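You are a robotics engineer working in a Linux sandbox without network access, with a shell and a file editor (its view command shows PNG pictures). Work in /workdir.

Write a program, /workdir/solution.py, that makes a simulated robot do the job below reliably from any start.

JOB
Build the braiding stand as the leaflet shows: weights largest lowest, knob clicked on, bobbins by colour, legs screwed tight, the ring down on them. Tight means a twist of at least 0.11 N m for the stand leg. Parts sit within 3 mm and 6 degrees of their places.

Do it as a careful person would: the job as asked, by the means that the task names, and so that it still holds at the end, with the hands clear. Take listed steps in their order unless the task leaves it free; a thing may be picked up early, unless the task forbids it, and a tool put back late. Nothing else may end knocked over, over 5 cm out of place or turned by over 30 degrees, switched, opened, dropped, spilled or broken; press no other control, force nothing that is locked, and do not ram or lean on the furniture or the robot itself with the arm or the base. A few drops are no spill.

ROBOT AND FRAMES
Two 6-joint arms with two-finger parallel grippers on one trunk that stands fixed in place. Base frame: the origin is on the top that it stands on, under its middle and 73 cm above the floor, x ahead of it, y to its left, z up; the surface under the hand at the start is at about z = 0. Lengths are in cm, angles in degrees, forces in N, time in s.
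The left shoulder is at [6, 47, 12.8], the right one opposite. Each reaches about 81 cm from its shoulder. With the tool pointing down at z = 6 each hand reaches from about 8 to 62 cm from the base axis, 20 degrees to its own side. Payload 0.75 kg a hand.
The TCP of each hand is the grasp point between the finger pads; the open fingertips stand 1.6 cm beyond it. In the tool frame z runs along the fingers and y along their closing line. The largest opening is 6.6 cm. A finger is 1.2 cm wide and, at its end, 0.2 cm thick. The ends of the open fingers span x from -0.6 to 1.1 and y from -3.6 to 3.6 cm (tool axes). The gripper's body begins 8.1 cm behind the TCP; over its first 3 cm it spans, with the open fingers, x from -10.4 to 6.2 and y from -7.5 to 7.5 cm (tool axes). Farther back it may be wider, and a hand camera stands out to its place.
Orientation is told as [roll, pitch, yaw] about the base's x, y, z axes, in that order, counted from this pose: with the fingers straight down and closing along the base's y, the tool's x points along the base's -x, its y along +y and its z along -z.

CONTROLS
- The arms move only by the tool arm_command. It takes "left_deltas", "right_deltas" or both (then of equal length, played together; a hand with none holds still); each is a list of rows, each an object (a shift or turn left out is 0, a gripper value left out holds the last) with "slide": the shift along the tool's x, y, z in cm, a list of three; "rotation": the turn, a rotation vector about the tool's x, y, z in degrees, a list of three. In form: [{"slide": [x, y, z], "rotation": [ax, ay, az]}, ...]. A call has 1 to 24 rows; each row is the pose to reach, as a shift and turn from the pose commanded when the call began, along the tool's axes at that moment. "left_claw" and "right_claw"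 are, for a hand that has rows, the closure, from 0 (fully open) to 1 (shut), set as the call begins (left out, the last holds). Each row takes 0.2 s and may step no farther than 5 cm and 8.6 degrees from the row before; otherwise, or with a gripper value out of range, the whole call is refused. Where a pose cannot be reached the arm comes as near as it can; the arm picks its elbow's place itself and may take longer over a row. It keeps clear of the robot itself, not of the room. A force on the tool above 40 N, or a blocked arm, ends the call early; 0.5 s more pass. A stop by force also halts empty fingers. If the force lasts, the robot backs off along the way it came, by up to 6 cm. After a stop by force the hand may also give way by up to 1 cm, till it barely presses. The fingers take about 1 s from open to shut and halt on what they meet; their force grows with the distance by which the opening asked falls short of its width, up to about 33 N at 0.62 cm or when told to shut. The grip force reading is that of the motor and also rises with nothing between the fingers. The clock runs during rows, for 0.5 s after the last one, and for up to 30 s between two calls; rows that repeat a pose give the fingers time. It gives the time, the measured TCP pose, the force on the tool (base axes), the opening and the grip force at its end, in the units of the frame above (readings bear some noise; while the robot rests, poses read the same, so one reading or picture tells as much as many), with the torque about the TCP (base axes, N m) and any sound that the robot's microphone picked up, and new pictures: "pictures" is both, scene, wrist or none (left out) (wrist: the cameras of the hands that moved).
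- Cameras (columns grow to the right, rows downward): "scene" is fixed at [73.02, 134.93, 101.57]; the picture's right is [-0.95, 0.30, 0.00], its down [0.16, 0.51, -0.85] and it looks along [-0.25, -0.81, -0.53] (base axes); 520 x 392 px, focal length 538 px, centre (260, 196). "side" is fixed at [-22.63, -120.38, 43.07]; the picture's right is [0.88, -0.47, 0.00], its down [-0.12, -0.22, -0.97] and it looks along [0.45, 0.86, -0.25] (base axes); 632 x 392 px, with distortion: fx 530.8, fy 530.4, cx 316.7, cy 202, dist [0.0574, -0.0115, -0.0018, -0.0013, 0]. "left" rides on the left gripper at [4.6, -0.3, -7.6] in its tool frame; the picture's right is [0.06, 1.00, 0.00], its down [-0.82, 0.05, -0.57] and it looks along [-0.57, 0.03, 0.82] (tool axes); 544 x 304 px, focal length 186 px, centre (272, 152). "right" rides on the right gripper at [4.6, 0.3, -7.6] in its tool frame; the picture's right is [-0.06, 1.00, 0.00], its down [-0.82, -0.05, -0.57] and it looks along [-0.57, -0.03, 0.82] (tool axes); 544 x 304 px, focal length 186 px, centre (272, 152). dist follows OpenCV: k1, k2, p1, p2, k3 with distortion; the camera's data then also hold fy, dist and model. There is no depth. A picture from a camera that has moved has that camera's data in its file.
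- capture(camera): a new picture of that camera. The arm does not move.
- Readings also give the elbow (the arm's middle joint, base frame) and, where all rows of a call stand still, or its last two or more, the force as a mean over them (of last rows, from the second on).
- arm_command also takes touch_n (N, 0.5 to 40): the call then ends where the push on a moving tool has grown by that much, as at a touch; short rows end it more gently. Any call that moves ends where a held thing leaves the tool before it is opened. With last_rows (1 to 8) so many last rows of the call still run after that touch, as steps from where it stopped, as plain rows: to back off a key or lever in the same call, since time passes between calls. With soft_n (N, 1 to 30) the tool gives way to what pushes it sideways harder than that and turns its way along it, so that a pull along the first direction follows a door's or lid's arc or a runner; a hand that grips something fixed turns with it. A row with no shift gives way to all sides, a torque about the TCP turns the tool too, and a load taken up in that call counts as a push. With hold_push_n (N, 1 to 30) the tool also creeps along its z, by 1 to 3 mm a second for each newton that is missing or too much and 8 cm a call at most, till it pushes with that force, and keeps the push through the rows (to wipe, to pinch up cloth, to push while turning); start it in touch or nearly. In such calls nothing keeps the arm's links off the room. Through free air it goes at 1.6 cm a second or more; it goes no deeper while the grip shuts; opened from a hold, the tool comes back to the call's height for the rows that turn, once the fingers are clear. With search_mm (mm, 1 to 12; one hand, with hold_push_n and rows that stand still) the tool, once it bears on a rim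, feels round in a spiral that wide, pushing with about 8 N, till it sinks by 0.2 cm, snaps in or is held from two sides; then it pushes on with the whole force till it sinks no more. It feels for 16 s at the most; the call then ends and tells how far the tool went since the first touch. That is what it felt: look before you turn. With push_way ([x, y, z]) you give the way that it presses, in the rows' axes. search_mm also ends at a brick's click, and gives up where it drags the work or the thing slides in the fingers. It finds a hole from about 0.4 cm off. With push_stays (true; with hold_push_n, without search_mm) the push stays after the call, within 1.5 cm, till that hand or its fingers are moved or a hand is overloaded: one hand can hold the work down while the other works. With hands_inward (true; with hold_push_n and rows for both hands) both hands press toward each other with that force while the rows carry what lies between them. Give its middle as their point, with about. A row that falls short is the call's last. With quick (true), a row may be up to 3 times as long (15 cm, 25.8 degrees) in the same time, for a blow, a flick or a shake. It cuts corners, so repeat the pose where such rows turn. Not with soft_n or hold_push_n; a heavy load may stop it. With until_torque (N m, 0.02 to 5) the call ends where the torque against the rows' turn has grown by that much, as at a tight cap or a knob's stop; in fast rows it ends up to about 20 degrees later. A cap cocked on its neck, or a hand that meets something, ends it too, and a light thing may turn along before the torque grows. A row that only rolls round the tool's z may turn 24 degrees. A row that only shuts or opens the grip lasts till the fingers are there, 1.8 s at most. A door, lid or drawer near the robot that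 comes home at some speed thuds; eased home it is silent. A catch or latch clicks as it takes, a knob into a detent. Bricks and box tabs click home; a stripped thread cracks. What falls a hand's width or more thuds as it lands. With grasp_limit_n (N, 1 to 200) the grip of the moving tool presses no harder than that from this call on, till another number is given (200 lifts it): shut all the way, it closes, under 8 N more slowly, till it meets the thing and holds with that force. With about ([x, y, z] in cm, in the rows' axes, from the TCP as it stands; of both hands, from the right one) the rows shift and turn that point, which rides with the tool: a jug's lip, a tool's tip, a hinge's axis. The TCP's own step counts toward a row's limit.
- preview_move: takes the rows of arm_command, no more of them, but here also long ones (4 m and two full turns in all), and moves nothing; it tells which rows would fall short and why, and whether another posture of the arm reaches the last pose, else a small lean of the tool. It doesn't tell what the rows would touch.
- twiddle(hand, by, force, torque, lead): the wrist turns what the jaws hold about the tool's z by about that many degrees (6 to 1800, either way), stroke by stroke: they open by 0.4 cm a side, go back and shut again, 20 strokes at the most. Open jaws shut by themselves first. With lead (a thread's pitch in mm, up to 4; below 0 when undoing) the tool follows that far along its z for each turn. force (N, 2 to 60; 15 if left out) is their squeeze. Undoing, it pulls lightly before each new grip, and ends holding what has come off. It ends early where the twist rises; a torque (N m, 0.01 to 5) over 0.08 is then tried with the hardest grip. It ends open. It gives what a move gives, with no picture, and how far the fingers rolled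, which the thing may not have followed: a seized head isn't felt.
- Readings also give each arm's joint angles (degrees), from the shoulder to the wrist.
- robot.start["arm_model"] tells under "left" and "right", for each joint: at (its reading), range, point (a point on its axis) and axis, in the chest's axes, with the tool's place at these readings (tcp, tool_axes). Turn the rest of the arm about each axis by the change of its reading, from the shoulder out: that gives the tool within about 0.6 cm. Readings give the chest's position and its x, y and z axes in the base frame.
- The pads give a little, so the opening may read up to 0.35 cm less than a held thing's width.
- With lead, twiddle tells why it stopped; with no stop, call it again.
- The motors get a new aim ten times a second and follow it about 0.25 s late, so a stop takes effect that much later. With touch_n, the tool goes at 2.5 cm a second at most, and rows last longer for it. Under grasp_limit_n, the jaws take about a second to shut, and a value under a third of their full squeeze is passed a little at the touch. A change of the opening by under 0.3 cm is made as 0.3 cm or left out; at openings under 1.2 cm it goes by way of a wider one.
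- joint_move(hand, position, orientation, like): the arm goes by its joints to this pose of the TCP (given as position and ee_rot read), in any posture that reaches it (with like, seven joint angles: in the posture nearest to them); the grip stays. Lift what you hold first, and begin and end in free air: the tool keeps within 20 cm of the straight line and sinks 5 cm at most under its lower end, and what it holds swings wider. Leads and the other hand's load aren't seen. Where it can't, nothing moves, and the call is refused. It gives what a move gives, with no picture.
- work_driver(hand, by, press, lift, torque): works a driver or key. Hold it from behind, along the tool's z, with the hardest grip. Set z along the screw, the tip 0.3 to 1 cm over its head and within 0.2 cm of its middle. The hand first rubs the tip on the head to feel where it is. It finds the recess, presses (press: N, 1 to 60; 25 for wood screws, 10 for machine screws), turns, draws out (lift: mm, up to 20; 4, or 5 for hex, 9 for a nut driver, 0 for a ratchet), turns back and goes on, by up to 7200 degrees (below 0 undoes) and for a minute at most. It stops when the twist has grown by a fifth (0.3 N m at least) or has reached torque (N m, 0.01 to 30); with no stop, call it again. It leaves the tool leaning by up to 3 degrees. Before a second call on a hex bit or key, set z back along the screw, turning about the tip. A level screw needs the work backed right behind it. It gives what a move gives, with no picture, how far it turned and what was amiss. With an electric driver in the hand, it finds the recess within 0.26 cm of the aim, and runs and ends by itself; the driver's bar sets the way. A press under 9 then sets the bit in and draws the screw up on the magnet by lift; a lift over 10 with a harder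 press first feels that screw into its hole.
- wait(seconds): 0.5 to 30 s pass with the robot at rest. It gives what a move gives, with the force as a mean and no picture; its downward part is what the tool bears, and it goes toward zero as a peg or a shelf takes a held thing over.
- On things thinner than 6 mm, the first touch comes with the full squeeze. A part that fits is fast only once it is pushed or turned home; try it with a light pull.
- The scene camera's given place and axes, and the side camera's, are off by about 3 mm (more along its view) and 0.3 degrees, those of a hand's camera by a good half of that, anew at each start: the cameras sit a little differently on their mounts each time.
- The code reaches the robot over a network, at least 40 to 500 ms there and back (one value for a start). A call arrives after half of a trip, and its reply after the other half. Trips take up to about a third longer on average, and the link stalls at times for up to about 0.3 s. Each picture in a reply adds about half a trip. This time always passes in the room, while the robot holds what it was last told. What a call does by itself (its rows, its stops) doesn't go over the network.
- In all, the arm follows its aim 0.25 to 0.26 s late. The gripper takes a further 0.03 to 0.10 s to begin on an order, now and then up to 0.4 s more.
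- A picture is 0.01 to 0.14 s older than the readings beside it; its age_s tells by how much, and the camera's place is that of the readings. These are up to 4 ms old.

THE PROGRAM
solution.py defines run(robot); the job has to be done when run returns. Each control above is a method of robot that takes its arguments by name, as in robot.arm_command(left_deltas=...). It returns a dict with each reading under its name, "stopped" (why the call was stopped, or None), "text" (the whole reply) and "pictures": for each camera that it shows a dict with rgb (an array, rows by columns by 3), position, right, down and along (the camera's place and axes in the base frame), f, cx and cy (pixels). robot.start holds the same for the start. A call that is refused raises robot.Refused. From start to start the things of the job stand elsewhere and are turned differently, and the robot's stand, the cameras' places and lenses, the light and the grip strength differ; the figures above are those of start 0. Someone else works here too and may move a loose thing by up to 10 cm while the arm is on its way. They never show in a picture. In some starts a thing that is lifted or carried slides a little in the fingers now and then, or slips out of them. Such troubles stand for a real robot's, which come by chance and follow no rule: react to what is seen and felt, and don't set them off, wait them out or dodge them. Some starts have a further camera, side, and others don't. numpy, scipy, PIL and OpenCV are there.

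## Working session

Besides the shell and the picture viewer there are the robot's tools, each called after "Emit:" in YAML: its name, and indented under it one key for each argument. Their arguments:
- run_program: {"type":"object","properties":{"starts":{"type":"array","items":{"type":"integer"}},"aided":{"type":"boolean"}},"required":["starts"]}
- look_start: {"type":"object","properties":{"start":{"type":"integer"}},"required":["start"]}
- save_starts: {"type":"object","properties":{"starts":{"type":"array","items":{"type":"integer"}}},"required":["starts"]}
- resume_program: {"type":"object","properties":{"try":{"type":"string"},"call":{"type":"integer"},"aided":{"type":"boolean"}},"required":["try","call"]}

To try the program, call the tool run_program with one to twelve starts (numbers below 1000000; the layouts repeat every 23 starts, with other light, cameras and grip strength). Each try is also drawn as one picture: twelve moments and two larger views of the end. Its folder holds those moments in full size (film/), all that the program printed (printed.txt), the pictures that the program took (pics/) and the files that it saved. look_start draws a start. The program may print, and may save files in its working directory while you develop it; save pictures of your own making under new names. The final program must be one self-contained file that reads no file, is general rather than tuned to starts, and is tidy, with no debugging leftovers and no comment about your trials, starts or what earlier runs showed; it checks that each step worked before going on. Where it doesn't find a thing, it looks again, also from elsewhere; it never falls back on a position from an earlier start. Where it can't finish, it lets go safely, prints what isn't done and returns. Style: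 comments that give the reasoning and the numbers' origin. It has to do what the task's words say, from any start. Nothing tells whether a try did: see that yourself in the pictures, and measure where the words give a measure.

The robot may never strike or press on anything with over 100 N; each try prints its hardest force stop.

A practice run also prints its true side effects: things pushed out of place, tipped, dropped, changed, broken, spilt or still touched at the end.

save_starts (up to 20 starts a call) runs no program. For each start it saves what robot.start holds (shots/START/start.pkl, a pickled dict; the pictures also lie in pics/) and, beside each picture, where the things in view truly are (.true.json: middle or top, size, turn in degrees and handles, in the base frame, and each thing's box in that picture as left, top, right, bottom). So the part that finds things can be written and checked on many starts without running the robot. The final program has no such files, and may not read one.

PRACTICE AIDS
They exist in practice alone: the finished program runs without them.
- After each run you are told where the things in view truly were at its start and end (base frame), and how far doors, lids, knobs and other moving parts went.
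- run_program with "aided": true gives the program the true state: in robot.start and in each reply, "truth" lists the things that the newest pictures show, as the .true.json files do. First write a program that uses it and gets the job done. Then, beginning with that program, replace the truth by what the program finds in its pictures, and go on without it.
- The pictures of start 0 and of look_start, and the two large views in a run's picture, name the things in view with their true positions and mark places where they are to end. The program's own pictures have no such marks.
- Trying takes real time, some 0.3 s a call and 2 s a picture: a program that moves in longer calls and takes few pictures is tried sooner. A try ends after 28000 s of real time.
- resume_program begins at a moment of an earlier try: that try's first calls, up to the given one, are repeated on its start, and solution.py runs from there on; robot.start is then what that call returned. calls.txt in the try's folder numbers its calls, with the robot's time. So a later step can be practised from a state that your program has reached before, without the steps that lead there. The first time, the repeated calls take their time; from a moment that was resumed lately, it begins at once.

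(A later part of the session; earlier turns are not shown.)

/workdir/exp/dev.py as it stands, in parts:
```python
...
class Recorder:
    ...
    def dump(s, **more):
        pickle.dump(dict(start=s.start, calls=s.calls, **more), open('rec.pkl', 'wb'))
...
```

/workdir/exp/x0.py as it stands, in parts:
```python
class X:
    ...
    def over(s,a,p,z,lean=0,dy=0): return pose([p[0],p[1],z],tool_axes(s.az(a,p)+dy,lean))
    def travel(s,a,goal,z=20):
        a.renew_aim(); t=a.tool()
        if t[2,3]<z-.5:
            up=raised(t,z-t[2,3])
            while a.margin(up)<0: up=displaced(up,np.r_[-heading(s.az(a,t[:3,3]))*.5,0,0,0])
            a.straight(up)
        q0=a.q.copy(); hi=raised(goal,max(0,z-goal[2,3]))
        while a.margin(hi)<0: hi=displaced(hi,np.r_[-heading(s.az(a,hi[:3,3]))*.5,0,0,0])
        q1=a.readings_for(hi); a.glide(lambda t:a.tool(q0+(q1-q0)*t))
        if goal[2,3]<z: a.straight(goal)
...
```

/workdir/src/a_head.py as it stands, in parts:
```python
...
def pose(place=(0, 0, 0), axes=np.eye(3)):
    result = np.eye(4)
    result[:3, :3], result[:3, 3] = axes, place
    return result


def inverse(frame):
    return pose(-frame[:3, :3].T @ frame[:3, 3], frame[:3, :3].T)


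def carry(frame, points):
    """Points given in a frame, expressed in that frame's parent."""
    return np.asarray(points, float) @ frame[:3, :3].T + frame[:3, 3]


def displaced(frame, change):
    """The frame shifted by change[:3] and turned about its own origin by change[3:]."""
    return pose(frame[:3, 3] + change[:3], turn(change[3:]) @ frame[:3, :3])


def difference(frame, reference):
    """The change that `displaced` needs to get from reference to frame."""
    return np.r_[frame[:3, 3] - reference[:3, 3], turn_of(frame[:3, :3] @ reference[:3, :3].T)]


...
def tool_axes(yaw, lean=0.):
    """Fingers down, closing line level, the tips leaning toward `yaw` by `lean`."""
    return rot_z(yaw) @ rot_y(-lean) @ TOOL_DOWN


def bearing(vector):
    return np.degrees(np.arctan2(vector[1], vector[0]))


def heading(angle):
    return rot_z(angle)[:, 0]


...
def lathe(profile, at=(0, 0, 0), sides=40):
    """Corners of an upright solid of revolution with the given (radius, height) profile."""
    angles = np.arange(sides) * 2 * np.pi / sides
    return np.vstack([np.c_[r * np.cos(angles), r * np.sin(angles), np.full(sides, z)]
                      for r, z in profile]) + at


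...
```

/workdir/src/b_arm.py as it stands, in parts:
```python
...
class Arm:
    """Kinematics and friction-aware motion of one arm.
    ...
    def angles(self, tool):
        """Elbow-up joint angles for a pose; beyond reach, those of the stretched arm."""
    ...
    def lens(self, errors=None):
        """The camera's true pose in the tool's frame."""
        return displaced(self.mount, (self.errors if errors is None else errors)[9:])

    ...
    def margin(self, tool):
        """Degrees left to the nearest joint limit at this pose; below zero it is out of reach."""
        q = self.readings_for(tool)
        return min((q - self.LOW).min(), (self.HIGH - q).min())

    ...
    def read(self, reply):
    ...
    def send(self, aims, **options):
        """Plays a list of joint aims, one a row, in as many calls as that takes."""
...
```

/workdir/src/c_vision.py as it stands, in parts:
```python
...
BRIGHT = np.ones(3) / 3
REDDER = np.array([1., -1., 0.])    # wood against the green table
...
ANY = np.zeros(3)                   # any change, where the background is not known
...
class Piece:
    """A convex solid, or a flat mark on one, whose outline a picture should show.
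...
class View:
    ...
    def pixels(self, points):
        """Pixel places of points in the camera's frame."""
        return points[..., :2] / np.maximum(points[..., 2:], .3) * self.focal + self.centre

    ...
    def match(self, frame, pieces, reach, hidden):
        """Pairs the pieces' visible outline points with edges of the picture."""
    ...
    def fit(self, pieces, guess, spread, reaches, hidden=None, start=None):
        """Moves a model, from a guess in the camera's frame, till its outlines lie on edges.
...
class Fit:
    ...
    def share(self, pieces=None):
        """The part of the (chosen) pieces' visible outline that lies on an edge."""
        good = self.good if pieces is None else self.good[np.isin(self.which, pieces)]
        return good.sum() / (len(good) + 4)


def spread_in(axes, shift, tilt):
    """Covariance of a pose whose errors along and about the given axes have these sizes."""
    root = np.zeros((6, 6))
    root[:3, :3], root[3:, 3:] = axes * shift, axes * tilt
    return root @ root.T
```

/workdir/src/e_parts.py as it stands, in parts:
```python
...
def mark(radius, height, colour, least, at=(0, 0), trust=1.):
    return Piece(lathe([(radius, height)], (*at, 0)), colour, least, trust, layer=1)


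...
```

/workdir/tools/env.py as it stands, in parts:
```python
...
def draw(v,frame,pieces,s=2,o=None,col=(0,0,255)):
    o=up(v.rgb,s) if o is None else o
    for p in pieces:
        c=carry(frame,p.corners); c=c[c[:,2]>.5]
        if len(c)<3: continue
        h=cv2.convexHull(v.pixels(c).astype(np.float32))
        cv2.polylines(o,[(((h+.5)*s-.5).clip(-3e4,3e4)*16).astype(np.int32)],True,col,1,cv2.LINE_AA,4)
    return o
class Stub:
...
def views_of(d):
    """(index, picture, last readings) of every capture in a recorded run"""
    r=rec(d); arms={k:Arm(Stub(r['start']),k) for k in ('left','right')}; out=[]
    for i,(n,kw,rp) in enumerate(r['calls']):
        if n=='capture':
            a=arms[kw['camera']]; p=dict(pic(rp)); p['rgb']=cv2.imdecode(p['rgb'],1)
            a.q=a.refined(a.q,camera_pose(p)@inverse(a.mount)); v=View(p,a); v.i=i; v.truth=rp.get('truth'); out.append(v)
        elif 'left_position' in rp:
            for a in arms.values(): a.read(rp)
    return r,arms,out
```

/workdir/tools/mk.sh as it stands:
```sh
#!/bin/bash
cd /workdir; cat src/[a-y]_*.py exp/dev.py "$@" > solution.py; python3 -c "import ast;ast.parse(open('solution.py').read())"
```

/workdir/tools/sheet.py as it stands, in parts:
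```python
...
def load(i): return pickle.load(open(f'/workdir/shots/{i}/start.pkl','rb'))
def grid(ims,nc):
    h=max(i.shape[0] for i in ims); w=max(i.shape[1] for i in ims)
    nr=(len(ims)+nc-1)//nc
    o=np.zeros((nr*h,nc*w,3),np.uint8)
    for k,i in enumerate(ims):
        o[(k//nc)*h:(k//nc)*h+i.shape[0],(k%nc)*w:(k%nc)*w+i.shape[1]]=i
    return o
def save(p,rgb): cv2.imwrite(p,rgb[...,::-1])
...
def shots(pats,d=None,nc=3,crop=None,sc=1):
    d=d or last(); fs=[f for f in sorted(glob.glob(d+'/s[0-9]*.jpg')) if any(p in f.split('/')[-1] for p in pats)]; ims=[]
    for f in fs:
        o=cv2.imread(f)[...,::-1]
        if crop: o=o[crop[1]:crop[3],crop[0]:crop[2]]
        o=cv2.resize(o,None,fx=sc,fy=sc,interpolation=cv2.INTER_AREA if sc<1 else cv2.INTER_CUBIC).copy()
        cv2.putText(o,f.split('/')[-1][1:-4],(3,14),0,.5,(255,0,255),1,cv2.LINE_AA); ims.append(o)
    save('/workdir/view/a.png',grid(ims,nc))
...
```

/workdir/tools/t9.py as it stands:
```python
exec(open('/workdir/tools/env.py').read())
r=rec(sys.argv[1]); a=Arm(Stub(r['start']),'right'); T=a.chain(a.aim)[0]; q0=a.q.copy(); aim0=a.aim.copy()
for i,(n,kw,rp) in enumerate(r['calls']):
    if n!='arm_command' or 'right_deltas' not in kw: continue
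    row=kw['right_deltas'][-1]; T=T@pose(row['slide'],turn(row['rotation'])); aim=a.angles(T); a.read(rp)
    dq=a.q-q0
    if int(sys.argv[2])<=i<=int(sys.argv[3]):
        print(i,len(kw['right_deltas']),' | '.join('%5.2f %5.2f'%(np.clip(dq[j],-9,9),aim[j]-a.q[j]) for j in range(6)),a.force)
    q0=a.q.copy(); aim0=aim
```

View /workdir/view/a.png

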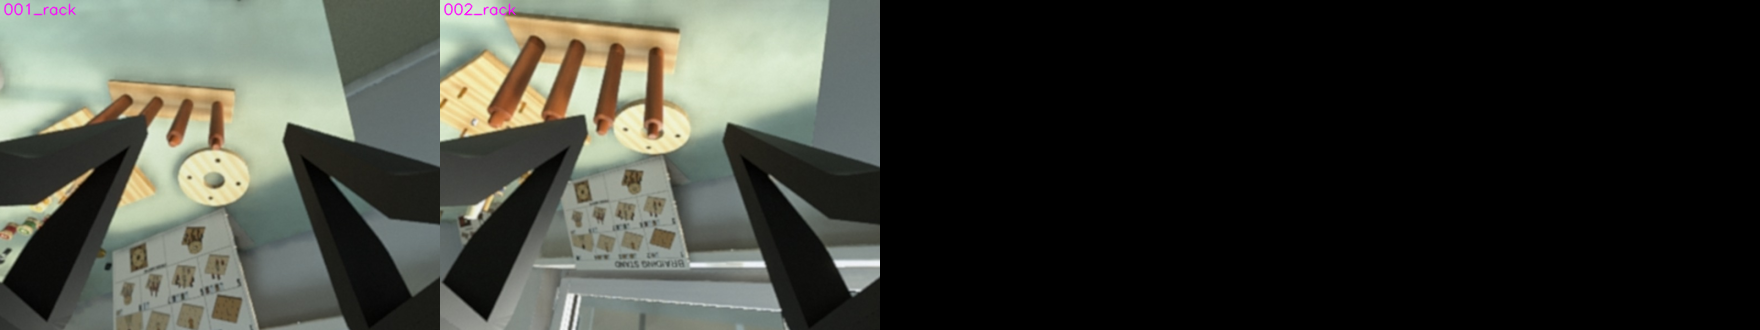

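```bash
cd /workdir && d=$(ls -d runs/* | tail -1); ls $d $d/pics | head -60; tail -5 $d/calls.txt | cut -c1-200; cat $d/printed.txt; python3 - <<'E'
exec(open('/workdir/tools/env.py').read())
a=Arm(Stub(load(8)),'left'); p=np.array([27.4,32.4,0]); az=bearing(p-a.shoulder)
for du,z,lean in ((-8,30,0),(-10,24,25),(-14,20,50)):
    q=p+heading(az)*du; g=pose([q[0],q[1],z],tool_axes(az,lean)); print(a.angles(g),a.margin(g))
E
```

```text
runs/015_start8:
pics
printed.txt
s001_rack.jpg
s002_rack.jpg
solution.py

runs/015_start8/pics:
000_left.json
000_left.png
000_right.json
000_right.png
000_scene.json
000_scene.png
000_side.json
000_side.png
005_right.json
005_right.png
007_right.json
007_right.png
010_right.json
010_right.png
014_right.json
014_right.png
017_right.json
017_right.png
022_left.json
022_left.png
025_left.json
025_left.png
027_left.json
027_left.png
031_left.json
031_left.png
034_left.json
034_left.png
038_left.json
038_left.png
040_left.json
040_left.png
cal right (336, '0.93') err [-0.72  0.06 -0.62 -0.29  3.16  0.53]
cal right (384, '0.91') err [ 0.5  -0.71  0.16  0.11  0.11  2.31]
cal right (391, '0.87') err [ 0.18  0.04 -0.12 -0.14 -0.26  0.25]
cal right (331, '0.89') err [ 0.08 -0.05 -0.19 -0.32 -0.03 -0.01]
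cal right (426, '0.91') err [ 0.    0.21  0.55  0.24 -0.13 -0.04]
cal left (315, '0.87') err [-0.08 -0.54 -0.54  0.33 -1.06  1.37]
cal left (364, '0.86') err [-0.07 -0.01  0.14 -0.03 -0.02  0.12]
cal left (351, '0.82') err [ 0.02  0.06 -0.58  0.51  0.28  0.05]
cal left (331, '0.86') err [-0.02  0.2  -0.04 -0.16  0.16  0.17]
cal left (398, '0.84') err [ 0.21 -0.01  0.17 -0.21 -0.05  0.48]
[-34.29 -31.99 105.38   0.   106.6    0.  ] 15.395123274342126
[-34.29 -56.03 131.35  -0.    79.68   0.  ] 33.64909620637013
[ 145.71  -70.42  152.03    0.    148.39 -180.  ] -26.392333347811984tail: cannot open 'runs/015_start8/calls.txt' for reading: No such file or directory
```

```bash
cd /workdir && sed -i 's/,(-14,20,50))/)/' exp/x3.py && sed -i 's/            while a.margin(up)<0: up=/            for _ in range(40):\n              if a.margin(up)<0: up=/; s/        while a.margin(hi)<0: hi=/        for _ in range(40):\n          if a.margin(hi)<0: hi=/' exp/x0.py && tools/mk.sh exp/x0.py exp/x3.py
```

```text
(no output)
```

Emit:
run_program:
  starts: [8]
  aided: true

```text
start 8: the program ran to its end; ended at 165 s after 87 calls; force stops 0; side effects: none; picture: runs/016_start8/film.png
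truly, at the start (base frame, cm): braiding stand base middle [25.3, -1.6, 4.1], turned -6.0 degrees; largest counterweight middle [49.5, -26.5, 0.6], turned -89.0 degrees; large counterweight middle [18.9, -33.8, 0.6], turned -27.0 degrees; small counterweight middle [39.5, -30.5, 0.6], turned -82.0 degrees; smallest counterweight middle [40.9, -16.6, 0.6], turned -179.0 degrees; braiding bobbin middle [31.5, -24.7, 1.8], turned -97.0 degrees; braiding bobbin middle [28.0, -37.9, 1.8], turned 49.0 degrees; braiding bobbin middle [25.7, -18.5, 1.8], turned -84.0 degrees; braiding bobbin middle [41.8, -23.7, 1.8], turned -8.0 degrees; braiding bobbin middle [42.9, -43.3, 1.8], turned 28.0 degrees; braiding bobbin middle [15.2, -19.8, 1.8], turned 79.0 degrees; braiding bobbin middle [29.5, -30.7, 1.8], turned -98.0 degrees; braiding bobbin middle [34.4, -18.7, 1.8], turned -98.0 degrees; top ring middle [41.8, 22.9, 0.8], turned -175.0 degrees; weight knob middle [56.9, -29.8, 1.1], turned 84.0 degrees; stand leg middle [27.4, 32.4, 8.7], turned -125.0 degrees
truly, at the end (base frame, cm): braiding stand base middle [25.3, -1.6, 4.1], turned -6.0 degrees; largest counterweight middle [49.5, -26.5, 0.6], turned -89.0 degrees; large counterweight middle [18.9, -33.8, 0.6], turned -27.0 degrees; small counterweight middle [39.5, -30.5, 0.6], turned -82.0 degrees; smallest counterweight middle [40.9, -16.6, 0.6], turned -179.0 degrees; braiding bobbin middle [31.5, -24.7, 1.8], turned -97.0 degrees; braiding bobbin middle [28.0, -37.9, 1.8], turned 49.0 degrees; braiding bobbin middle [25.7, -18.5, 1.8], turned -84.0 degrees; braiding bobbin middle [41.8, -23.7, 1.8], turned -8.0 degrees; braiding bobbin middle [42.9, -43.3, 1.8], turned 28.0 degrees; braiding bobbin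 middle [15.2, -19.8, 1.8], turned 79.0 degrees; braiding bobbin middle [29.5, -30.7, 1.8], turned -98.0 degrees; braiding bobbin middle [34.4, -18.7, 1.8], turned -98.0 degrees; top ring middle [41.8, 22.9, 0.8], turned -175.0 degrees; weight knob middle [56.9, -29.8, 1.1], turned 84.0 degrees; stand leg middle [44.0, 11.4, 1.1], turned 64.0 degrees
3] [ 0.8 -0.4 13.6]
None [[-0.2, 0.01, -0.27]]
search [ 0.16  0.14  3.22 -0.58 -1.48] [-4.6  7.6  4.9]
sink [ 0.24  0.11  3.19 -0.3  -1.56] [-0.9 -0.1 11.8]
sink [ 0.46  0.01  3.17 -0.61 -1.28] [ 3.  -5.  19.2]
leg_on slid [ 0.13 -0.07  0.21  0.47  0.71 -0.  ] share 0.65 79 base (251, '0.82')
[ 0.35  0.06  2.95  0.19 -1.57]
[{'name': 'stand leg', 'centre': [30.5, 2.2, 10.8], 'size': [2.2, 2.2, 14.5], 'yaw': -151.0, 'tilt': 5, 'foot_top_z': [3.5, 18.2]}]
0 147.1 [('stopped', 'the grip shut on nothing'), ('fingers rolled', 150.0), ('strokes', 2)] [ 0.4   0.36  2.47  0.36 -2.29] [-0.2 -0.9 -0.2] [0.07, 0.07, -0.02] 0.06 114.5669001794227
[([25.3, -1.6, 4.1], -6.0, 0), ([44.0, 11.4, 1.1], 64.0, 90)]
1 149.6 [('stopped', 'the jaws are shut, and hold nothing'), ('fingers rolled', 0.0), ('strokes', 0)] [ 0.4   0.34  2.5   0.34 -2.22] [ 0.7 -0.1 -0.3] [0.1, 0.04, 0.0] 0.06 114.56776781127667
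[([25.3, -1.6, 4.1], -6.0, 0), ([44.0, 11.4, 1.1], 64.0, 90)]
2 152.2 [('stopped', 'the jaws are shut, and hold nothing'), ('fingers rolled', 0.0), ('strokes', 0)] [ 0.4   0.33  2.51  0.33 -2.21] [-0.7 -0.3  0. ] [0.09, 0.01, -0.01] 0.06 114.56577272451052
[([25.3, -1.6, 4.1], -6.0, 0), ([44.0, 11.4, 1.1], 64.0, 90)]
3 154.7 [('stopped', 'the jaws are shut, and hold nothing'), ('fingers rolled', 0.0), ('strokes', 0)] [ 0.41  0.31  2.52  0.32 -2.2 ] [ 0.3 -1.2 -0.4] [0.07, 0.03, -0.01] 0.06 114.5639187590105
[([25.3, -1.6, 4.1], -6.0, 0), ([44.0, 11.4, 1.1], 64.0, 90)]
4 157.2 [('stopped', 'the jaws are shut, and hold nothing'), ('fingers rolled', 0.0), ('strokes', 0)] [ 0.41  0.29  2.52  0.3  -2.16] [-0.2 -0.1  0. ] [0.05, 0.03, -0.01] 0.06 114.56186080895797
[([25.3, -1.6, 4.1], -6.0, 0), ([44.0, 11.4, 1.1], 64.0, 90)]
5 159.8 [('stopped', 'the jaws are shut, and hold nothing'), ('fingers rolled', 0.0), ('strokes', 0)] [ 0.4   0.26  2.55  0.29 -2.1 ] [-0.1 -0.6  0.2] [0.05, 0.02, -0.01] 0.06 114.55295436739488
[([25.3, -1.6, 4.1], -6.0, 0), ([44.0, 11.4, 1.1], 64.0, 90)]
6 162.3 [('stopped', 'the jaws are shut, and hold nothing'), ('fingers rolled', 0.0), ('strokes', 0)] [ 0.41  0.25  2.56  0.24 -2.1 ] [ 0.6  0.5 -0.4] [0.05, 0.04, -0.02] 0.06 114.54273234442121
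[([25.3, -1.6, 4.1], -6.0, 0), ([44.0, 11.4, 1.1], 64.0, 90)]
7 164.9 [('stopped', 'the jaws are shut, and hold nothing'), ('fingers rolled', 0.0), ('strokes', 0)] [ 0.41  0.25  2.56  0.24 -2.1 ] [ 0.5 -0.1  0.5] [0.03, 0.03, -0.02] 0.06 114.54273234442121
[([25.3, -1.6, 4.1], -6.0, 0), ([44.0, 11.4, 1.1], 64.0, 90)]
```

```bash
cd /workdir && tail -n +11 $(ls -d runs/* | tail -1)/printed.txt | cut -c1-600 | head -19;  python3 -c "
import sys; sys.path[:0]=['tools']
from sheet import *
shots(['leg','up','free','scene'],crop=(290,0,800,500),nc=4,sc=.8)"
```

```text
leg_pre at [27.31 32.35  1.23] share 0.52 51
 settle 39/-29 23/6 15/9 9/9
width 2.04 32.8
leg_held slid [-0.13  0.01  0.39 -0.36  0.47  0.  ] share 0.37 45 base None
leg_over slid [ 0.1  -0.   -0.1  -0.54 -0.83  0.  ] share 0.87 106 base (241, '0.83')
 settle 40/29 32/53 16/22 26/46 26/11 31/11 13/13 12/11 10/7 10/6 9/6 2/7
hover [ 0.04 -0.09  4.03 -0.58 -0.01] [0.12 0.5  0.38 0.14 0.22 0.08]
low [ 0.29  0.14  3.46 -0.74 -0.84] [-0.6  1.1  7.3]
sink [ 0.31  0.11  3.46 -0.76 -0.79] [ 0.2  1.6 11. ]
sink [ 0.42  0.02  3.47 -0.93 -0.73] [ 0.8 -0.4 13.6]
None [[-0.2, 0.01, -0.27]]
search [ 0.16  0.14  3.22 -0.58 -1.48] [-4.6  7.6  4.9]
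sink [ 0.24  0.11  3.19 -0.3  -1.56] [-0.9 -0.1 11.8]
sink [ 0.46  0.01  3.17 -0.61 -1.28] [ 3.  -5.  19.2]
leg_on slid [ 0.13 -0.07  0.21  0.47  0.71 -0.  ] share 0.65 79 base (251, '0.82')
[ 0.35  0.06  2.95  0.19 -1.57]
[{'name': 'stand leg', 'centre': [30.5, 2.2, 10.8], 'size': [2.2, 2.2, 14.5], 'yaw': -151.0, 'tilt': 5, 'foot_top_z': [3.5, 18.2]}]
0 147.1 [('stopped', 'the grip shut on nothing'), ('fingers rolled', 150.0), ('strokes', 2)] [ 0.4   0.36  2.47  0.36 -2.29] [-0.2 -0.9 -0.2] [0.07, 0.07, -0.02] 0.06 114.5669001794227
[([25.3, -1.6, 4.1], -6.0, 0), ([44.0, 11.4, 1.1], 64.0, 90)]
```

View /workdir/view/a.png

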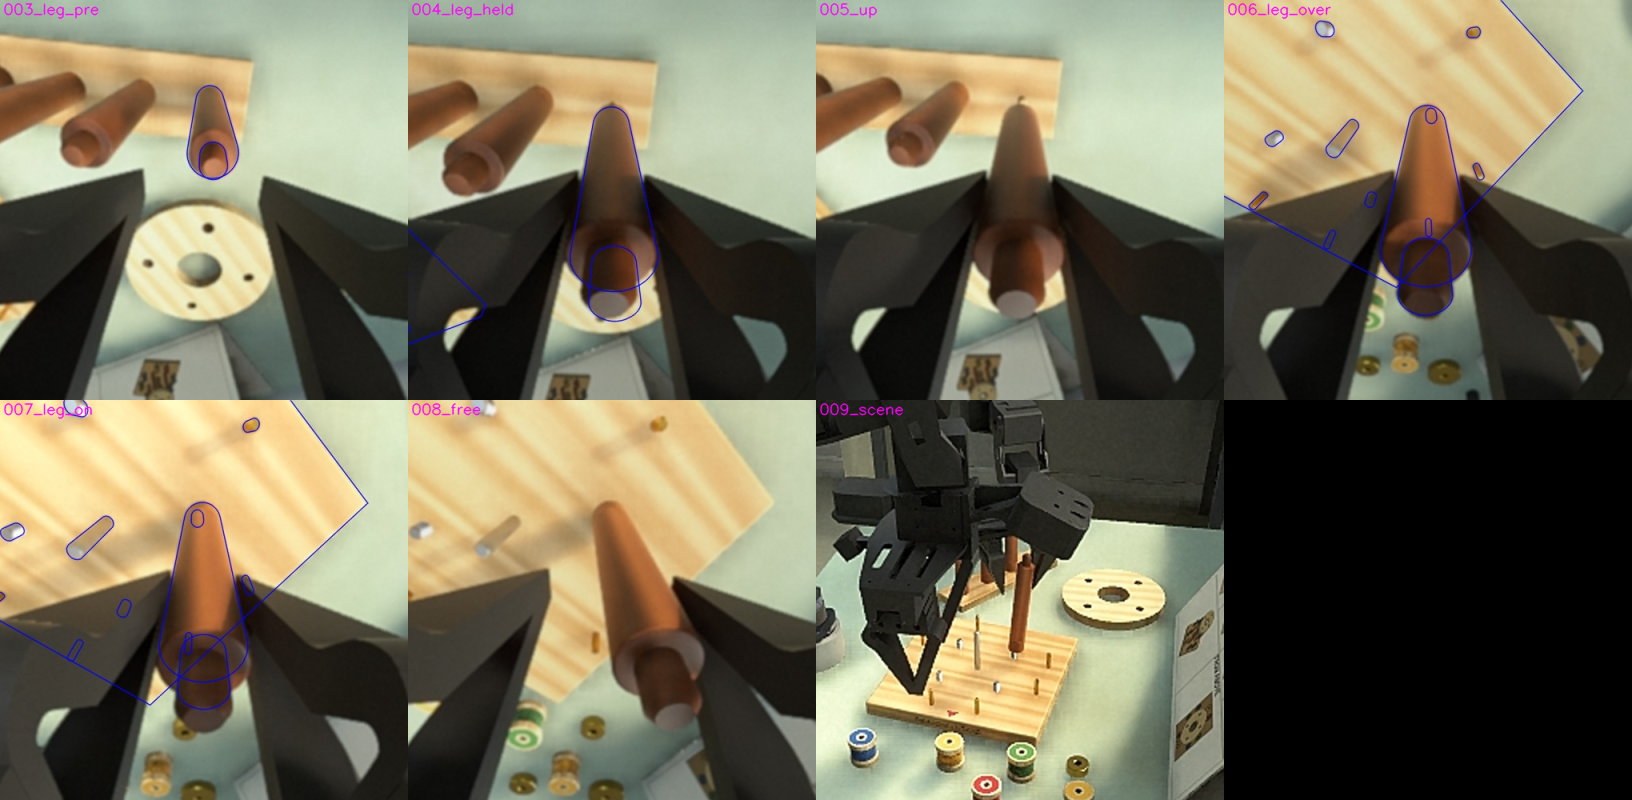

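```bash
cd /workdir && cat > tools/t11.py <<'E'
exec(open('/workdir/tools/env.py').read())
r,arms,V=views_of('runs/016_start8')
V=[v for v in V if 1.9<v.width<2.2][:4]
def pieces(g):
    H,rt,ch,cz,rim,bf=g
    return [Piece(lathe([(1.1-bf,0),(1.1,bf),(1.1,H-.06),(1.04,H)]),REDDER-.3*BRIGHT,.08),Piece(lathe([(rt,H),(rt,14.5-cz),(rt-ch,14.5)]),ANY,.08),mark(rt-ch,14.5,ANY,.08),Piece(lathe([(rim,H)]),ANY,.08,.3)]
g=np.array([13.,.58,.18,.25,1.06,.06]); D=[]
for v in V:
    P=pieces(g); a=v.arm; back=inverse(a.lens()); held=inverse(pose([0,0,11],tool_axes(0,0)))
    mid=np.array([0,0,11.]); Pm=[Piece(p.corners-mid,p.colour,p.least,p.trust,p.layer) for p in P]; hm=held@pose(mid)
    F=[v.fit(Pm,back@hm,spread_in(back[:3,:3],(.5,.15,.5),(1,2,.01)),(6,4,3,2,2),start=back@displaced(hm,[dx,0,dz,0,0,0])) for dx in (-.4,0,.4) for dz in (-.4,0,.4)]
    f=max(F,key=lambda f:f.share()); print(v.width,[round(x.share(),2).item() for x in F],difference(a.lens()@f.frame,hm)); D.append([v,0,f.frame,back,hm])
def PM(g): return [Piece(p.corners-mid,p.colour,p.least,p.trust,p.layer) for p in pieces(g)]
def score(g,show=False):
    s=0
    for d in D:
        v,c,fr,back,held=d; P=PM(g)
        f=v.fit(P,back@held,spread_in(back[:3,:3],(.5,.15,.5),(1,2,.01)),(3,2,2),start=fr)
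        pts,n,tg,wh,tr=v.match(f.frame,P,2,v.hidden); miss=((tg-v.pixels(carry(f.frame,pts)))*n).sum(1)
        s+=np.mean(np.where(tr>0,np.exp(-miss**2/.5),0))
        if show: d[2]=f.frame; print([round(float(f.share([k])),2) for k in range(len(P))],difference(inverse(back)@f.frame,held),carry(inverse(back)@f.frame,-mid))
    return s/len(D)
best=score(g)
for st in (.08,.08,.04,.04,.02,.02):
    for k in range(len(g)):
        for sg in (1,-1):
            h=g.copy(); h[k]+=sg*st; s=score(h)
            if s>best and h.min()>0: best,g=s,h
    print(g,best)
score(g,True)
for v,*_ in D: v.rgb=np.clip((v.rgb/255.)**.6*280,0,255).astype(np.uint8)
save('view/a.png',grid([draw(v,fr,PM(g),5)[280:1080,1150:1570] for v,c,fr,_,_ in D],4))
E
python3 tools/t11.py 2>&1 | grep -v -i warn
```

```text
Traceback (most recent call last):
  File "/workdir/tools/t11.py", line 2, in <module>
    r,arms,V=views_of('runs/016_start8')
             ~~~~~~~~^^^^^^^^^^^^^^^^^^^
  File "<string>", line 21, in views_of
KeyError: 'scene'
```

View /workdir/view/a.png

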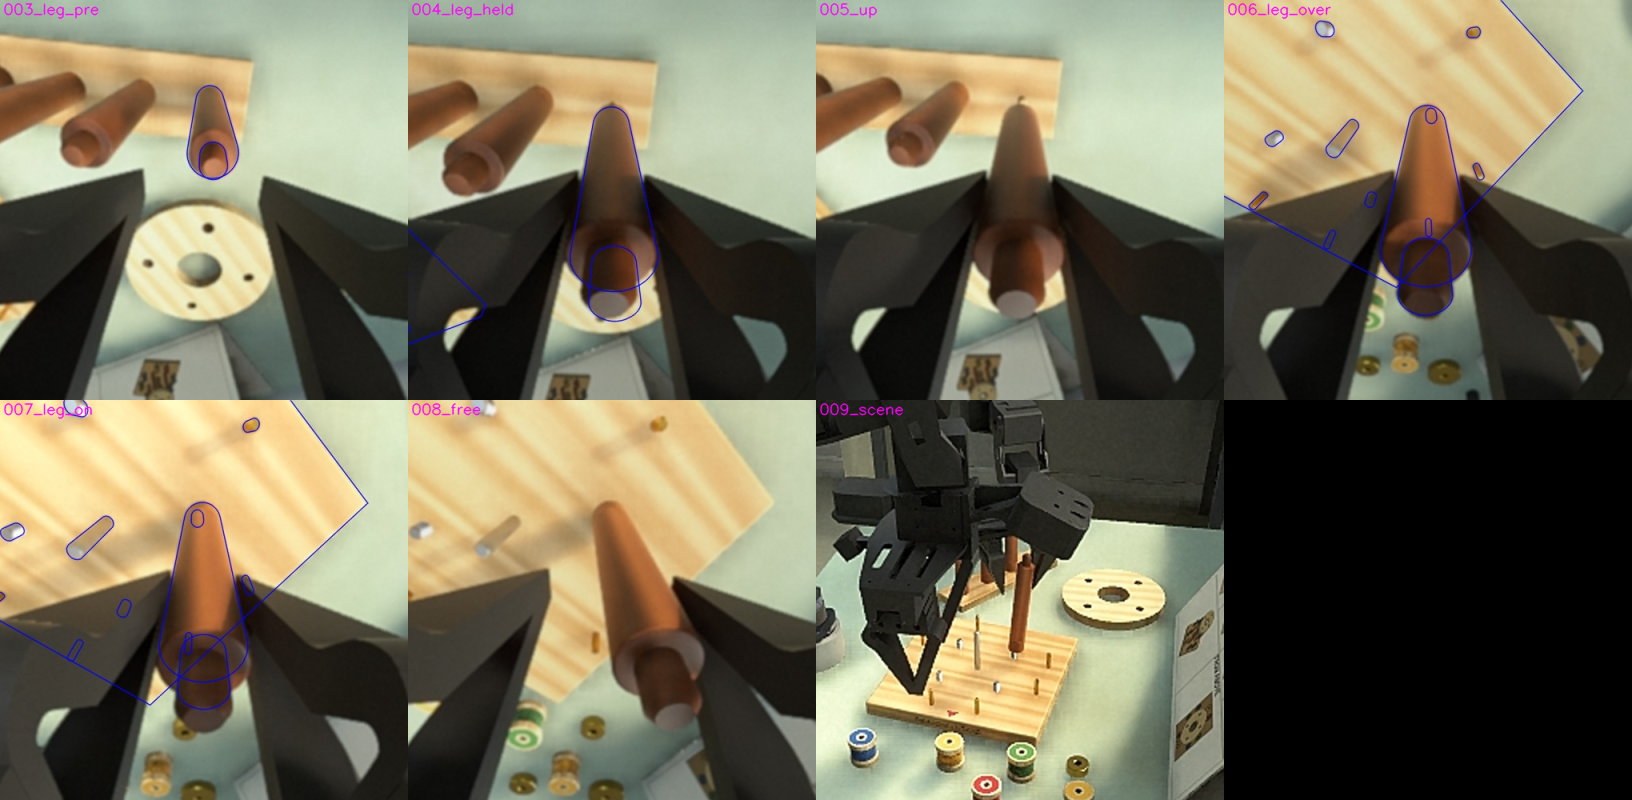

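```bash
cd /workdir && sed -i "s/        if n=='capture':/        if n=='capture' and kw['camera'] in arms:/" tools/env.py && python3 tools/t11.py 2>&1 | grep -v -i warn
```

```text
2.04 [0.5, 0.6, 0.6, 0.54, 0.67, 0.9, 0.48, 0.9, 0.48] [ 0.22 -0.09  0.09 -0.48 -0.15 -0.  ]
2.04 [0.41, 0.53, 0.63, 0.58, 0.62, 0.9, 0.61, 0.9, 0.52] [ 0.25 -0.1   0.05 -0.38 -0.19 -0.  ]
2.04 [0.44, 0.51, 0.74, 0.48, 0.85, 0.91, 0.94, 0.91, 0.56] [ 0.15 -0.08  0.16 -0.46  0.13 -0.  ]
2.04 [0.51, 0.51, 0.91, 0.54, 0.91, 0.59, 0.91, 0.58, 0.61] [ 0.15 -0.06 -0.17  0.27  1.15 -0.  ]
[12.92  0.58  0.18  0.33  1.14  0.06] 0.725146102485607
[12.92  0.58  0.18  0.25  1.14  0.06] 0.7265587584510175
[12.92  0.62  0.18  0.29  1.18  0.02] 0.7644261310235382
[12.88  0.62  0.18  0.29  1.18  0.02] 0.7942656163498217
[12.86  0.62  0.18  0.31  1.18  0.02] 0.8002334438515939
[12.86  0.62  0.18  0.31  1.18  0.02] 0.8002334438515939
[0.93, 0.89, 0.87, 0.71] [-0.04 -0.07  0.4  -0.49  1.02 -0.  ] [ 0.15  0.02 11.39]
[0.93, 0.91, 0.84, 0.61] [-0.03 -0.07  0.37 -0.48  0.98 -0.  ] [ 0.16  0.02 11.37]
[0.93, 0.92, 0.89, 0.45] [-0.08 -0.07  0.44 -0.4   1.24  0.  ] [ 0.15  0.01 11.44]
[0.93, 0.9, 0.82, 0.45] [-0.08 -0.05  0.08  0.33  2.33  0.  ] [ 0.37 -0.11 11.07]
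```

View /workdir/view/a.png

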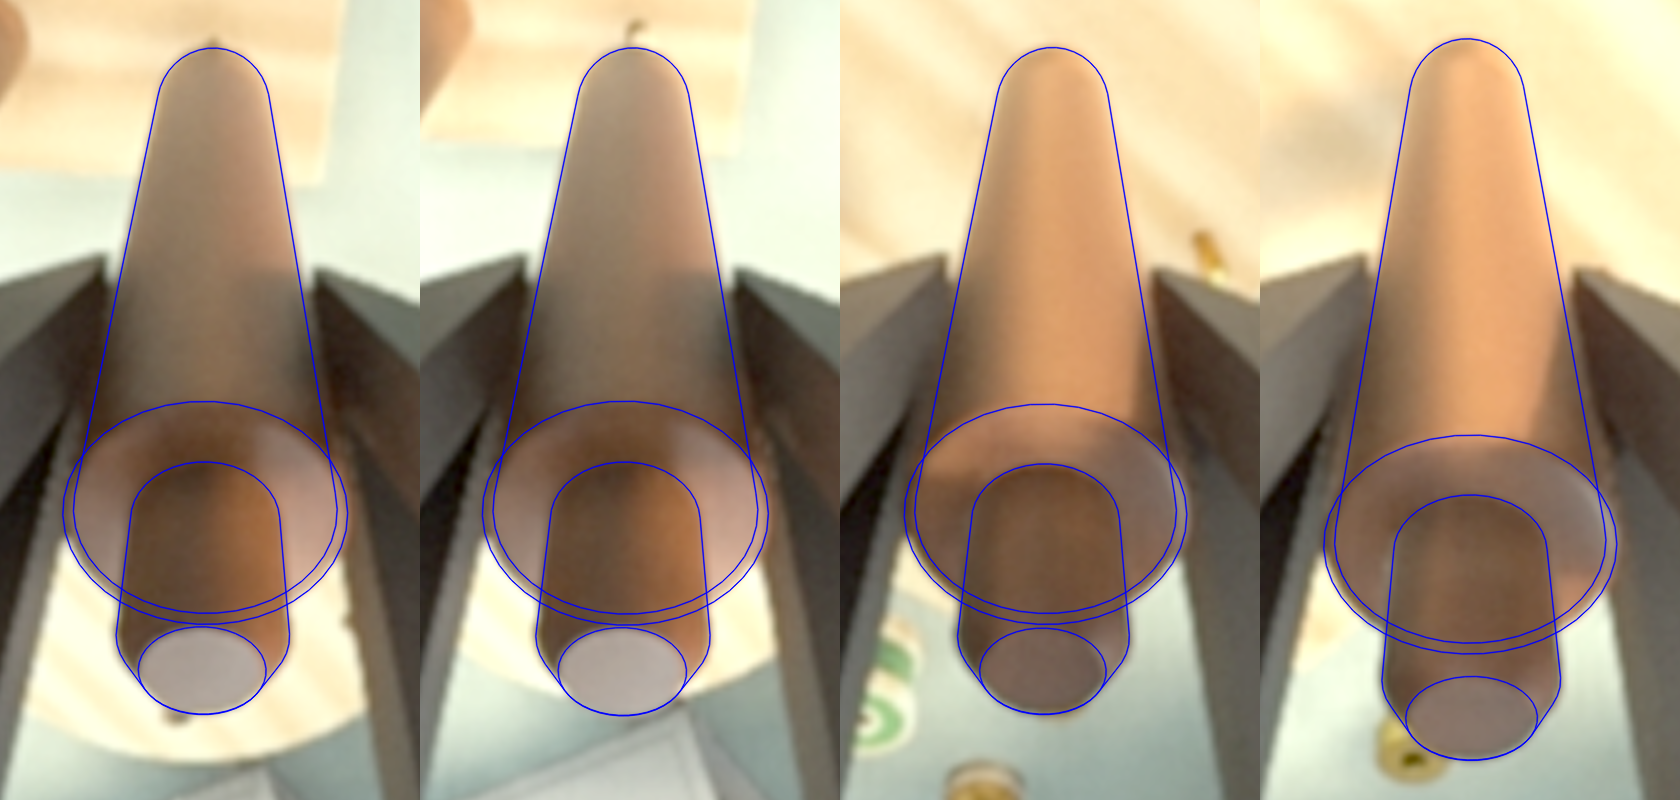

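```bash
cd /workdir && sed -i "s/'right'/SIDE/; s/'right_deltas'/SIDE+'_deltas'/g; s/^r=rec/SIDE=sys.argv[4]; r=rec/" tools/t9.py && python3 tools/t9.py runs/016_start8 50 66 left
```

```text
50 1 -0.11  0.15 | -0.04 -1.10 | -0.53 -0.26 | -0.10 -0.30 |  0.42  0.04 | -0.00  0.33 [-0.8  1.  -2.8]
51 1  0.12  0.16 | -0.04 -1.16 |  0.52  0.08 | -0.01 -0.18 | -0.60  0.01 |  0.11  0.32 [ 6.4 -9.9  2.2]
52 1 -0.03 -0.07 | -0.03 -1.22 | -0.60 -0.21 |  0.01 -0.30 |  0.82 -0.16 | -0.01  0.13 [-0.4  0.8 -3.6]
53 1 -0.02  0.08 |  0.00 -0.17 | -0.02  0.03 | -0.10 -0.55 | -0.64 -0.02 | -0.56  0.09 [ 2.3 -5.6  1.6]
54 1 -0.00  0.06 |  0.01 -0.19 |  0.01  0.01 | -0.10 -0.13 |  0.59  0.30 | -0.30 -0.17 [ 0.7 -0.5 -0.4]
55 1  0.00  0.06 | -0.00 -0.17 | -0.03  0.05 | -0.00 -0.08 | -0.01 -0.45 | -0.40 -0.07 [-3.3  6.6 -2.4]
56 1 -0.00  0.07 |  0.00 -0.18 | -0.09  0.10 | -0.01 -0.17 | -0.00 -0.50 | -0.35 -0.12 [-4.2  8.4 -3.2]
57 1  0.00  0.06 | -0.01 -0.16 | -0.00  0.02 | -0.00 -0.24 |  0.00 -0.05 | -0.40 -0.07 [ 0.5 -0.7  0.3]
58 1 -0.00  0.06 |  0.01 -0.18 | -0.01  0.02 | -0.00 -0.34 | -0.01 -0.04 | -0.40 -0.07 [ 0.5 -1.   0.6]
59 1 -0.01  0.07 |  0.01 -0.18 | -0.00  0.02 | -0.19 -0.24 | -0.01 -0.03 | -0.26 -0.21 [-1.2  3.  -1.4]
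60 6  0.02  0.04 |  0.72  0.85 | -0.13  0.15 |  0.59 -0.21 |  0.01 -0.05 | -0.33 -0.14 [-0.6  1.1  7.3]
61 3 -0.00  0.04 |  0.00  1.30 |  0.01  0.14 | -0.00 -0.21 | -0.06  0.01 | -0.00 -0.14 [ 0.2  1.6 11. ]
62 3 -0.01  0.05 |  0.18  1.57 | -0.33  0.47 |  0.10 -0.31 |  0.01  0.00 | -0.00 -0.13 [ 0.8 -0.4 13.6]
63 3 -0.25  0.30 |  0.52  1.05 | -0.40  0.87 |  0.12 -0.44 |  0.69 -0.69 | -0.47  0.34 [-4.6  7.6  4.9]
64 3  0.17  0.12 |  0.49  1.14 | -0.78  1.64 | -0.18 -0.25 |  0.51 -1.20 |  0.23  0.10 [-0.9 -0.1 11.8]
65 3  0.08  0.03 | -0.01  1.71 |  0.05  1.58 |  0.10 -0.34 | -0.44 -0.76 | -0.01  0.11 [ 3.  -5.  19.2]
```

```bash
cd /workdir && cat > exp/x4.py <<'E'
def run(robot):
    robot=Recorder(robot); x=X(robot); R,L=x.R,x.L; rng=np.random.default_rng(0)
    x.travel(L,pose([30,38,30],tool_axes(0)),26); x.travel(R,x.over(R,[32,-4],14,5),20)
    base=R.aim.copy(); m=np.array([0,0,0,1,1,0.]); out={}
    S={'away22':[1.5,1.5,0,0],'away_ramp':[1.5,1.5,.8,.3,0],'big':[3,3,1.2,0],'dither':[1.5,-1.2,.9,-.6,.3,0],'dither2':[1.2,1.2,-.9,-.9,.6,.6,-.35,-.35,0],'one':[2.5,0]}
    for m,nm in ((m,'wrist'),(np.array([1,0,1,1,1,0.]),'all')):
      for name,seq in S.items():
        if nm=='all' and name not in('away22','dither2'): continue
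        E=[];D=[]
        for k in range(10):
            t=base+m*rng.uniform(-.5,.5,6); R.send([t+m*s for s in seq]); E.append(R.q-t); q=R.q.copy()
            if k%2:
                R.send([t+np.array([0,s,0,0,0,0]) for s in (.3,.6,.9,1.2)]); D.append(R.q-q); R.send([t+np.array([0,s,0,0,0,0]) for s in (-2,-2,-1,0)])
        E=np.array(E); print(nm,name,'mean',E.mean(0),'sd',E.std(0),'dsd',np.diff(E,axis=0).std(0)/2**.5,'low',np.sqrt((np.array(D)**2).mean(0)))
        out[nm,name]=E,D
    robot.dump(out=out)
E
tools/mk.sh exp/x0.py exp/x4.py
```

```text
(no output)
```

Emit:
run_program:
  starts: [8,1]
  aided: true

```text
start 8: the program ran to its end; ended at 275 s after 164 calls; force stops 0; side effects: none; picture: runs/017_start8/film.png
truly, at the start (base frame, cm): braiding stand base middle [25.3, -1.6, 4.1], turned -6.0 degrees; largest counterweight middle [49.5, -26.5, 0.6], turned -89.0 degrees; large counterweight middle [18.9, -33.8, 0.6], turned -27.0 degrees; small counterweight middle [39.5, -30.5, 0.6], turned -82.0 degrees; smallest counterweight middle [40.9, -16.6, 0.6], turned -179.0 degrees; braiding bobbin middle [31.5, -24.7, 1.8], turned -97.0 degrees; braiding bobbin middle [28.0, -37.9, 1.8], turned 49.0 degrees; braiding bobbin middle [25.7, -18.5, 1.8], turned -84.0 degrees; braiding bobbin middle [41.8, -23.7, 1.8], turned -8.0 degrees; braiding bobbin middle [42.9, -43.3, 1.8], turned 28.0 degrees; braiding bobbin middle [15.2, -19.8, 1.8], turned 79.0 degrees; braiding bobbin middle [29.5, -30.7, 1.8], turned -98.0 degrees; braiding bobbin middle [34.4, -18.7, 1.8], turned -98.0 degrees; top ring middle [41.8, 22.9, 0.8], turned -175.0 degrees; weight knob middle [56.9, -29.8, 1.1], turned 84.0 degrees; stand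 leg middle [27.4, 32.4, 8.7], turned -125.0 degrees
truly, at the end (base frame, cm): braiding stand base middle [25.3, -1.6, 4.1], turned -6.0 degrees; largest counterweight middle [49.5, -26.5, 0.6], turned -89.0 degrees; large counterweight middle [18.9, -33.8, 0.6], turned -27.0 degrees; small counterweight middle [39.5, -30.5, 0.6], turned -82.0 degrees; smallest counterweight middle [40.9, -16.6, 0.6], turned -179.0 degrees; braiding bobbin middle [31.5, -24.7, 1.8], turned -97.0 degrees; braiding bobbin middle [28.0, -37.9, 1.8], turned 49.0 degrees; braiding bobbin middle [25.7, -18.5, 1.8], turned -84.0 degrees; braiding bobbin middle [41.8, -23.7, 1.8], turned -8.0 degrees; braiding bobbin middle [42.9, -43.3, 1.8], turned 28.0 degrees; braiding bobbin middle [15.2, -19.8, 1.8], turned 79.0 degrees; braiding bobbin middle [29.5, -30.7, 1.8], turned -98.0 degrees; braiding bobbin middle [34.4, -18.7, 1.8], turned -98.0 degrees; top ring middle [41.8, 22.9, 0.8], turned -175.0 degrees; weight knob middle [56.9, -29.8, 1.1], turned 84.0 degrees; stand leg middle [27.4, 32.4, 8.7], turned -125.0 degrees
wrist away22 mean [ 0.04  0.1  -0.21 -0.05  0.49  0.08] sd [0.02 0.21 0.24 0.08 0.36 0.04] dsd [0.01 0.16 0.22 0.08 0.4  0.04] low [0.02 0.92 0.16 0.03 0.5  0.02]
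wrist away_ramp mean [ 0.04 -0.09 -0.08  0.03  0.31  0.05] sd [0.02 0.07 0.14 0.15 0.19 0.07] dsd [0.01 0.07 0.06 0.16 0.2  0.07] low [0.02 1.01 0.03 0.22 0.31 0.01]
wrist big mean [ 0.04  0.03 -0.11  0.06  0.49  0.08] sd [0.04 0.1  0.18 0.11 0.14 0.08] dsd [0.03 0.08 0.13 0.14 0.12 0.09] low [0.02 0.83 0.14 0.1  0.53 0.01]
wrist dither mean [ 0.02  0.12 -0.15 -0.15  0.21  0.1 ] sd [0.02 0.13 0.19 0.09 0.18 0.05] dsd [0.01 0.06 0.11 0.09 0.19 0.07] low [0.02 0.9  0.08 0.05 0.23 0.01]
wrist dither2 mean [ 0.03  0.1  -0.13 -0.25  0.06 -0.  ] sd [0.02 0.07 0.09 0.11 0.13 0.12] dsd [0.02 0.07 0.1  0.1  0.16 0.09] low [0.02 0.95 0.1  0.2  0.15 0.02]
wrist one mean [ 0.07  0.17 -0.26  0.03  0.49  0.06] sd [0.04 0.14 0.18 0.11 0.19 0.11] dsd [0.03 0.13 0.17 0.14 0.24 0.14] low [0.02 1.14 0.11 0.22 0.42 0.05]
all away22 mean [ 0.08  0.17  0.09 -0.1   0.33  0.12] sd [0.11 0.08 0.23 0.07 0.21 0.14] dsd [0.11 0.09 0.24 0.09 0.24 0.12] low [0.01 0.92 0.22 0.13 0.46 0.04]
all dither2 mean [-0.11  0.13 -0.12 -0.3  -0.06  0.06] sd [0.06 0.09 0.23 0.09 0.13 0.1 ] dsd [0.05 0.08 0.21 0.09 0.11 0.08] low [0.16 0.92 0.1  0.1  0.15 0.15]

start 1: the program ran to its end; ended at 275 s after 164 calls; force stops 0; side effects: none; picture: runs/017_start1/film.png
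truly, at the start (base frame, cm): braiding stand base middle [32.8, -0.6, 4.1], turned -93.0 degrees; largest counterweight middle [44.3, -42.6, 0.6], turned -160.0 degrees; large counterweight middle [13.1, -27.7, 0.6], turned 28.0 degrees; small counterweight middle [38.6, -19.0, 0.6], turned 79.0 degrees; smallest counterweight middle [47.3, -31.1, 0.6], turned 140.0 degrees; braiding bobbin middle [41.9, -26.9, 1.8], turned -81.0 degrees; braiding bobbin middle [25.3, -43.6, 1.8], turned 114.0 degrees; braiding bobbin middle [25.7, -18.6, 1.8], turned -17.0 degrees; braiding bobbin middle [34.3, -31.7, 1.8], turned -115.0 degrees; braiding bobbin middle [32.3, -38.0, 1.8], turned 38.0 degrees; braiding bobbin middle [16.1, -21.1, 1.8], turned -99.0 degrees; braiding bobbin middle [27.2, -26.5, 1.8], turned -75.0 degrees; braiding bobbin middle [31.8, -20.1, 1.8], turned 72.0 degrees; top ring middle [37.0, 28.4, 0.8], turned -105.0 degrees; weight knob middle [59.1, -32.8, 1.1], turned 48.0 degrees; stand leg middle [20.6, 35.6, 8.7], turned -100.0 degrees
truly, at the end (base frame, cm): braiding stand base middle [32.8, -0.6, 4.1], turned -93.0 degrees; largest counterweight middle [44.3, -42.6, 0.6], turned -160.0 degrees; large counterweight middle [13.1, -27.7, 0.6], turned 28.0 degrees; small counterweight middle [38.6, -19.0, 0.6], turned 79.0 degrees; smallest counterweight middle [47.3, -31.1, 0.6], turned 140.0 degrees; braiding bobbin middle [41.9, -26.9, 1.8], turned -81.0 degrees; braiding bobbin middle [25.3, -43.6, 1.8], turned 114.0 degrees; braiding bobbin middle [25.7, -18.6, 1.8], turned -17.0 degrees; braiding bobbin middle [34.3, -31.7, 1.8], turned -115.0 degrees; braiding bobbin middle [32.3, -38.0, 1.8], turned 38.0 degrees; braiding bobbin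 middle [16.1, -21.1, 1.8], turned -99.0 degrees; braiding bobbin middle [27.2, -26.5, 1.8], turned -75.0 degrees; braiding bobbin middle [31.8, -20.1, 1.8], turned 72.0 degrees; top ring middle [37.0, 28.4, 0.8], turned -105.0 degrees; weight knob middle [59.1, -32.8, 1.1], turned 48.0 degrees; stand leg middle [20.6, 35.6, 8.7], turned -100.0 degrees
wrist away22 mean [ 0.07 -0.   -0.1  -0.21  0.29  0.06] sd [0.02 0.16 0.26 0.11 0.32 0.09] dsd [0.01 0.11 0.14 0.1  0.31 0.1 ] low [0.02 1.01 0.23 0.13 0.24 0.05]
wrist away_ramp mean [ 0.07  0.1  -0.18 -0.2   0.25  0.02] sd [0.02 0.11 0.13 0.11 0.18 0.1 ] dsd [0.01 0.09 0.11 0.12 0.21 0.09] low [0.02 0.96 0.02 0.17 0.19 0.02]
wrist big mean [ 0.07  0.13 -0.23 -0.23  0.41  0.03] sd [0.01 0.08 0.12 0.12 0.16 0.13] dsd [0.01 0.07 0.1  0.14 0.2  0.13] low [0.02 0.95 0.05 0.19 0.36 0.04]
wrist dither mean [ 0.09  0.15 -0.23 -0.33  0.19  0.06] sd [0.04 0.11 0.18 0.09 0.2  0.07] dsd [0.03 0.07 0.11 0.09 0.17 0.06] low [0.01 0.97 0.05 0.02 0.15 0.02]
wrist dither2 mean [ 0.1   0.19 -0.2  -0.49 -0.03  0.09] sd [0.01 0.07 0.16 0.15 0.19 0.1 ] dsd [0.01 0.06 0.15 0.12 0.19 0.09] low [0.01 0.8  0.12 0.11 0.08 0.02]
wrist one mean [ 0.12  0.15 -0.32 -0.2   0.58  0.1 ] sd [0.01 0.14 0.14 0.1  0.22 0.05] dsd [0.02 0.14 0.1  0.09 0.25 0.06] low [0.03 0.95 0.05 0.24 0.65 0.03]
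all away22 mean [ 0.14  0.17  0.1  -0.24  0.36  0.05] sd [0.14 0.15 0.34 0.11 0.31 0.11] dsd [0.1  0.15 0.42 0.13 0.31 0.09] low [0.1  1.09 0.26 0.2  0.56 0.12]
all dither2 mean [-0.11  0.24 -0.15 -0.5  -0.03  0.08] sd [0.14 0.14 0.26 0.1  0.16 0.16] dsd [0.08 0.15 0.27 0.11 0.16 0.13] low [0.13 0.86 0.11 0.02 0.09 0.14]
```

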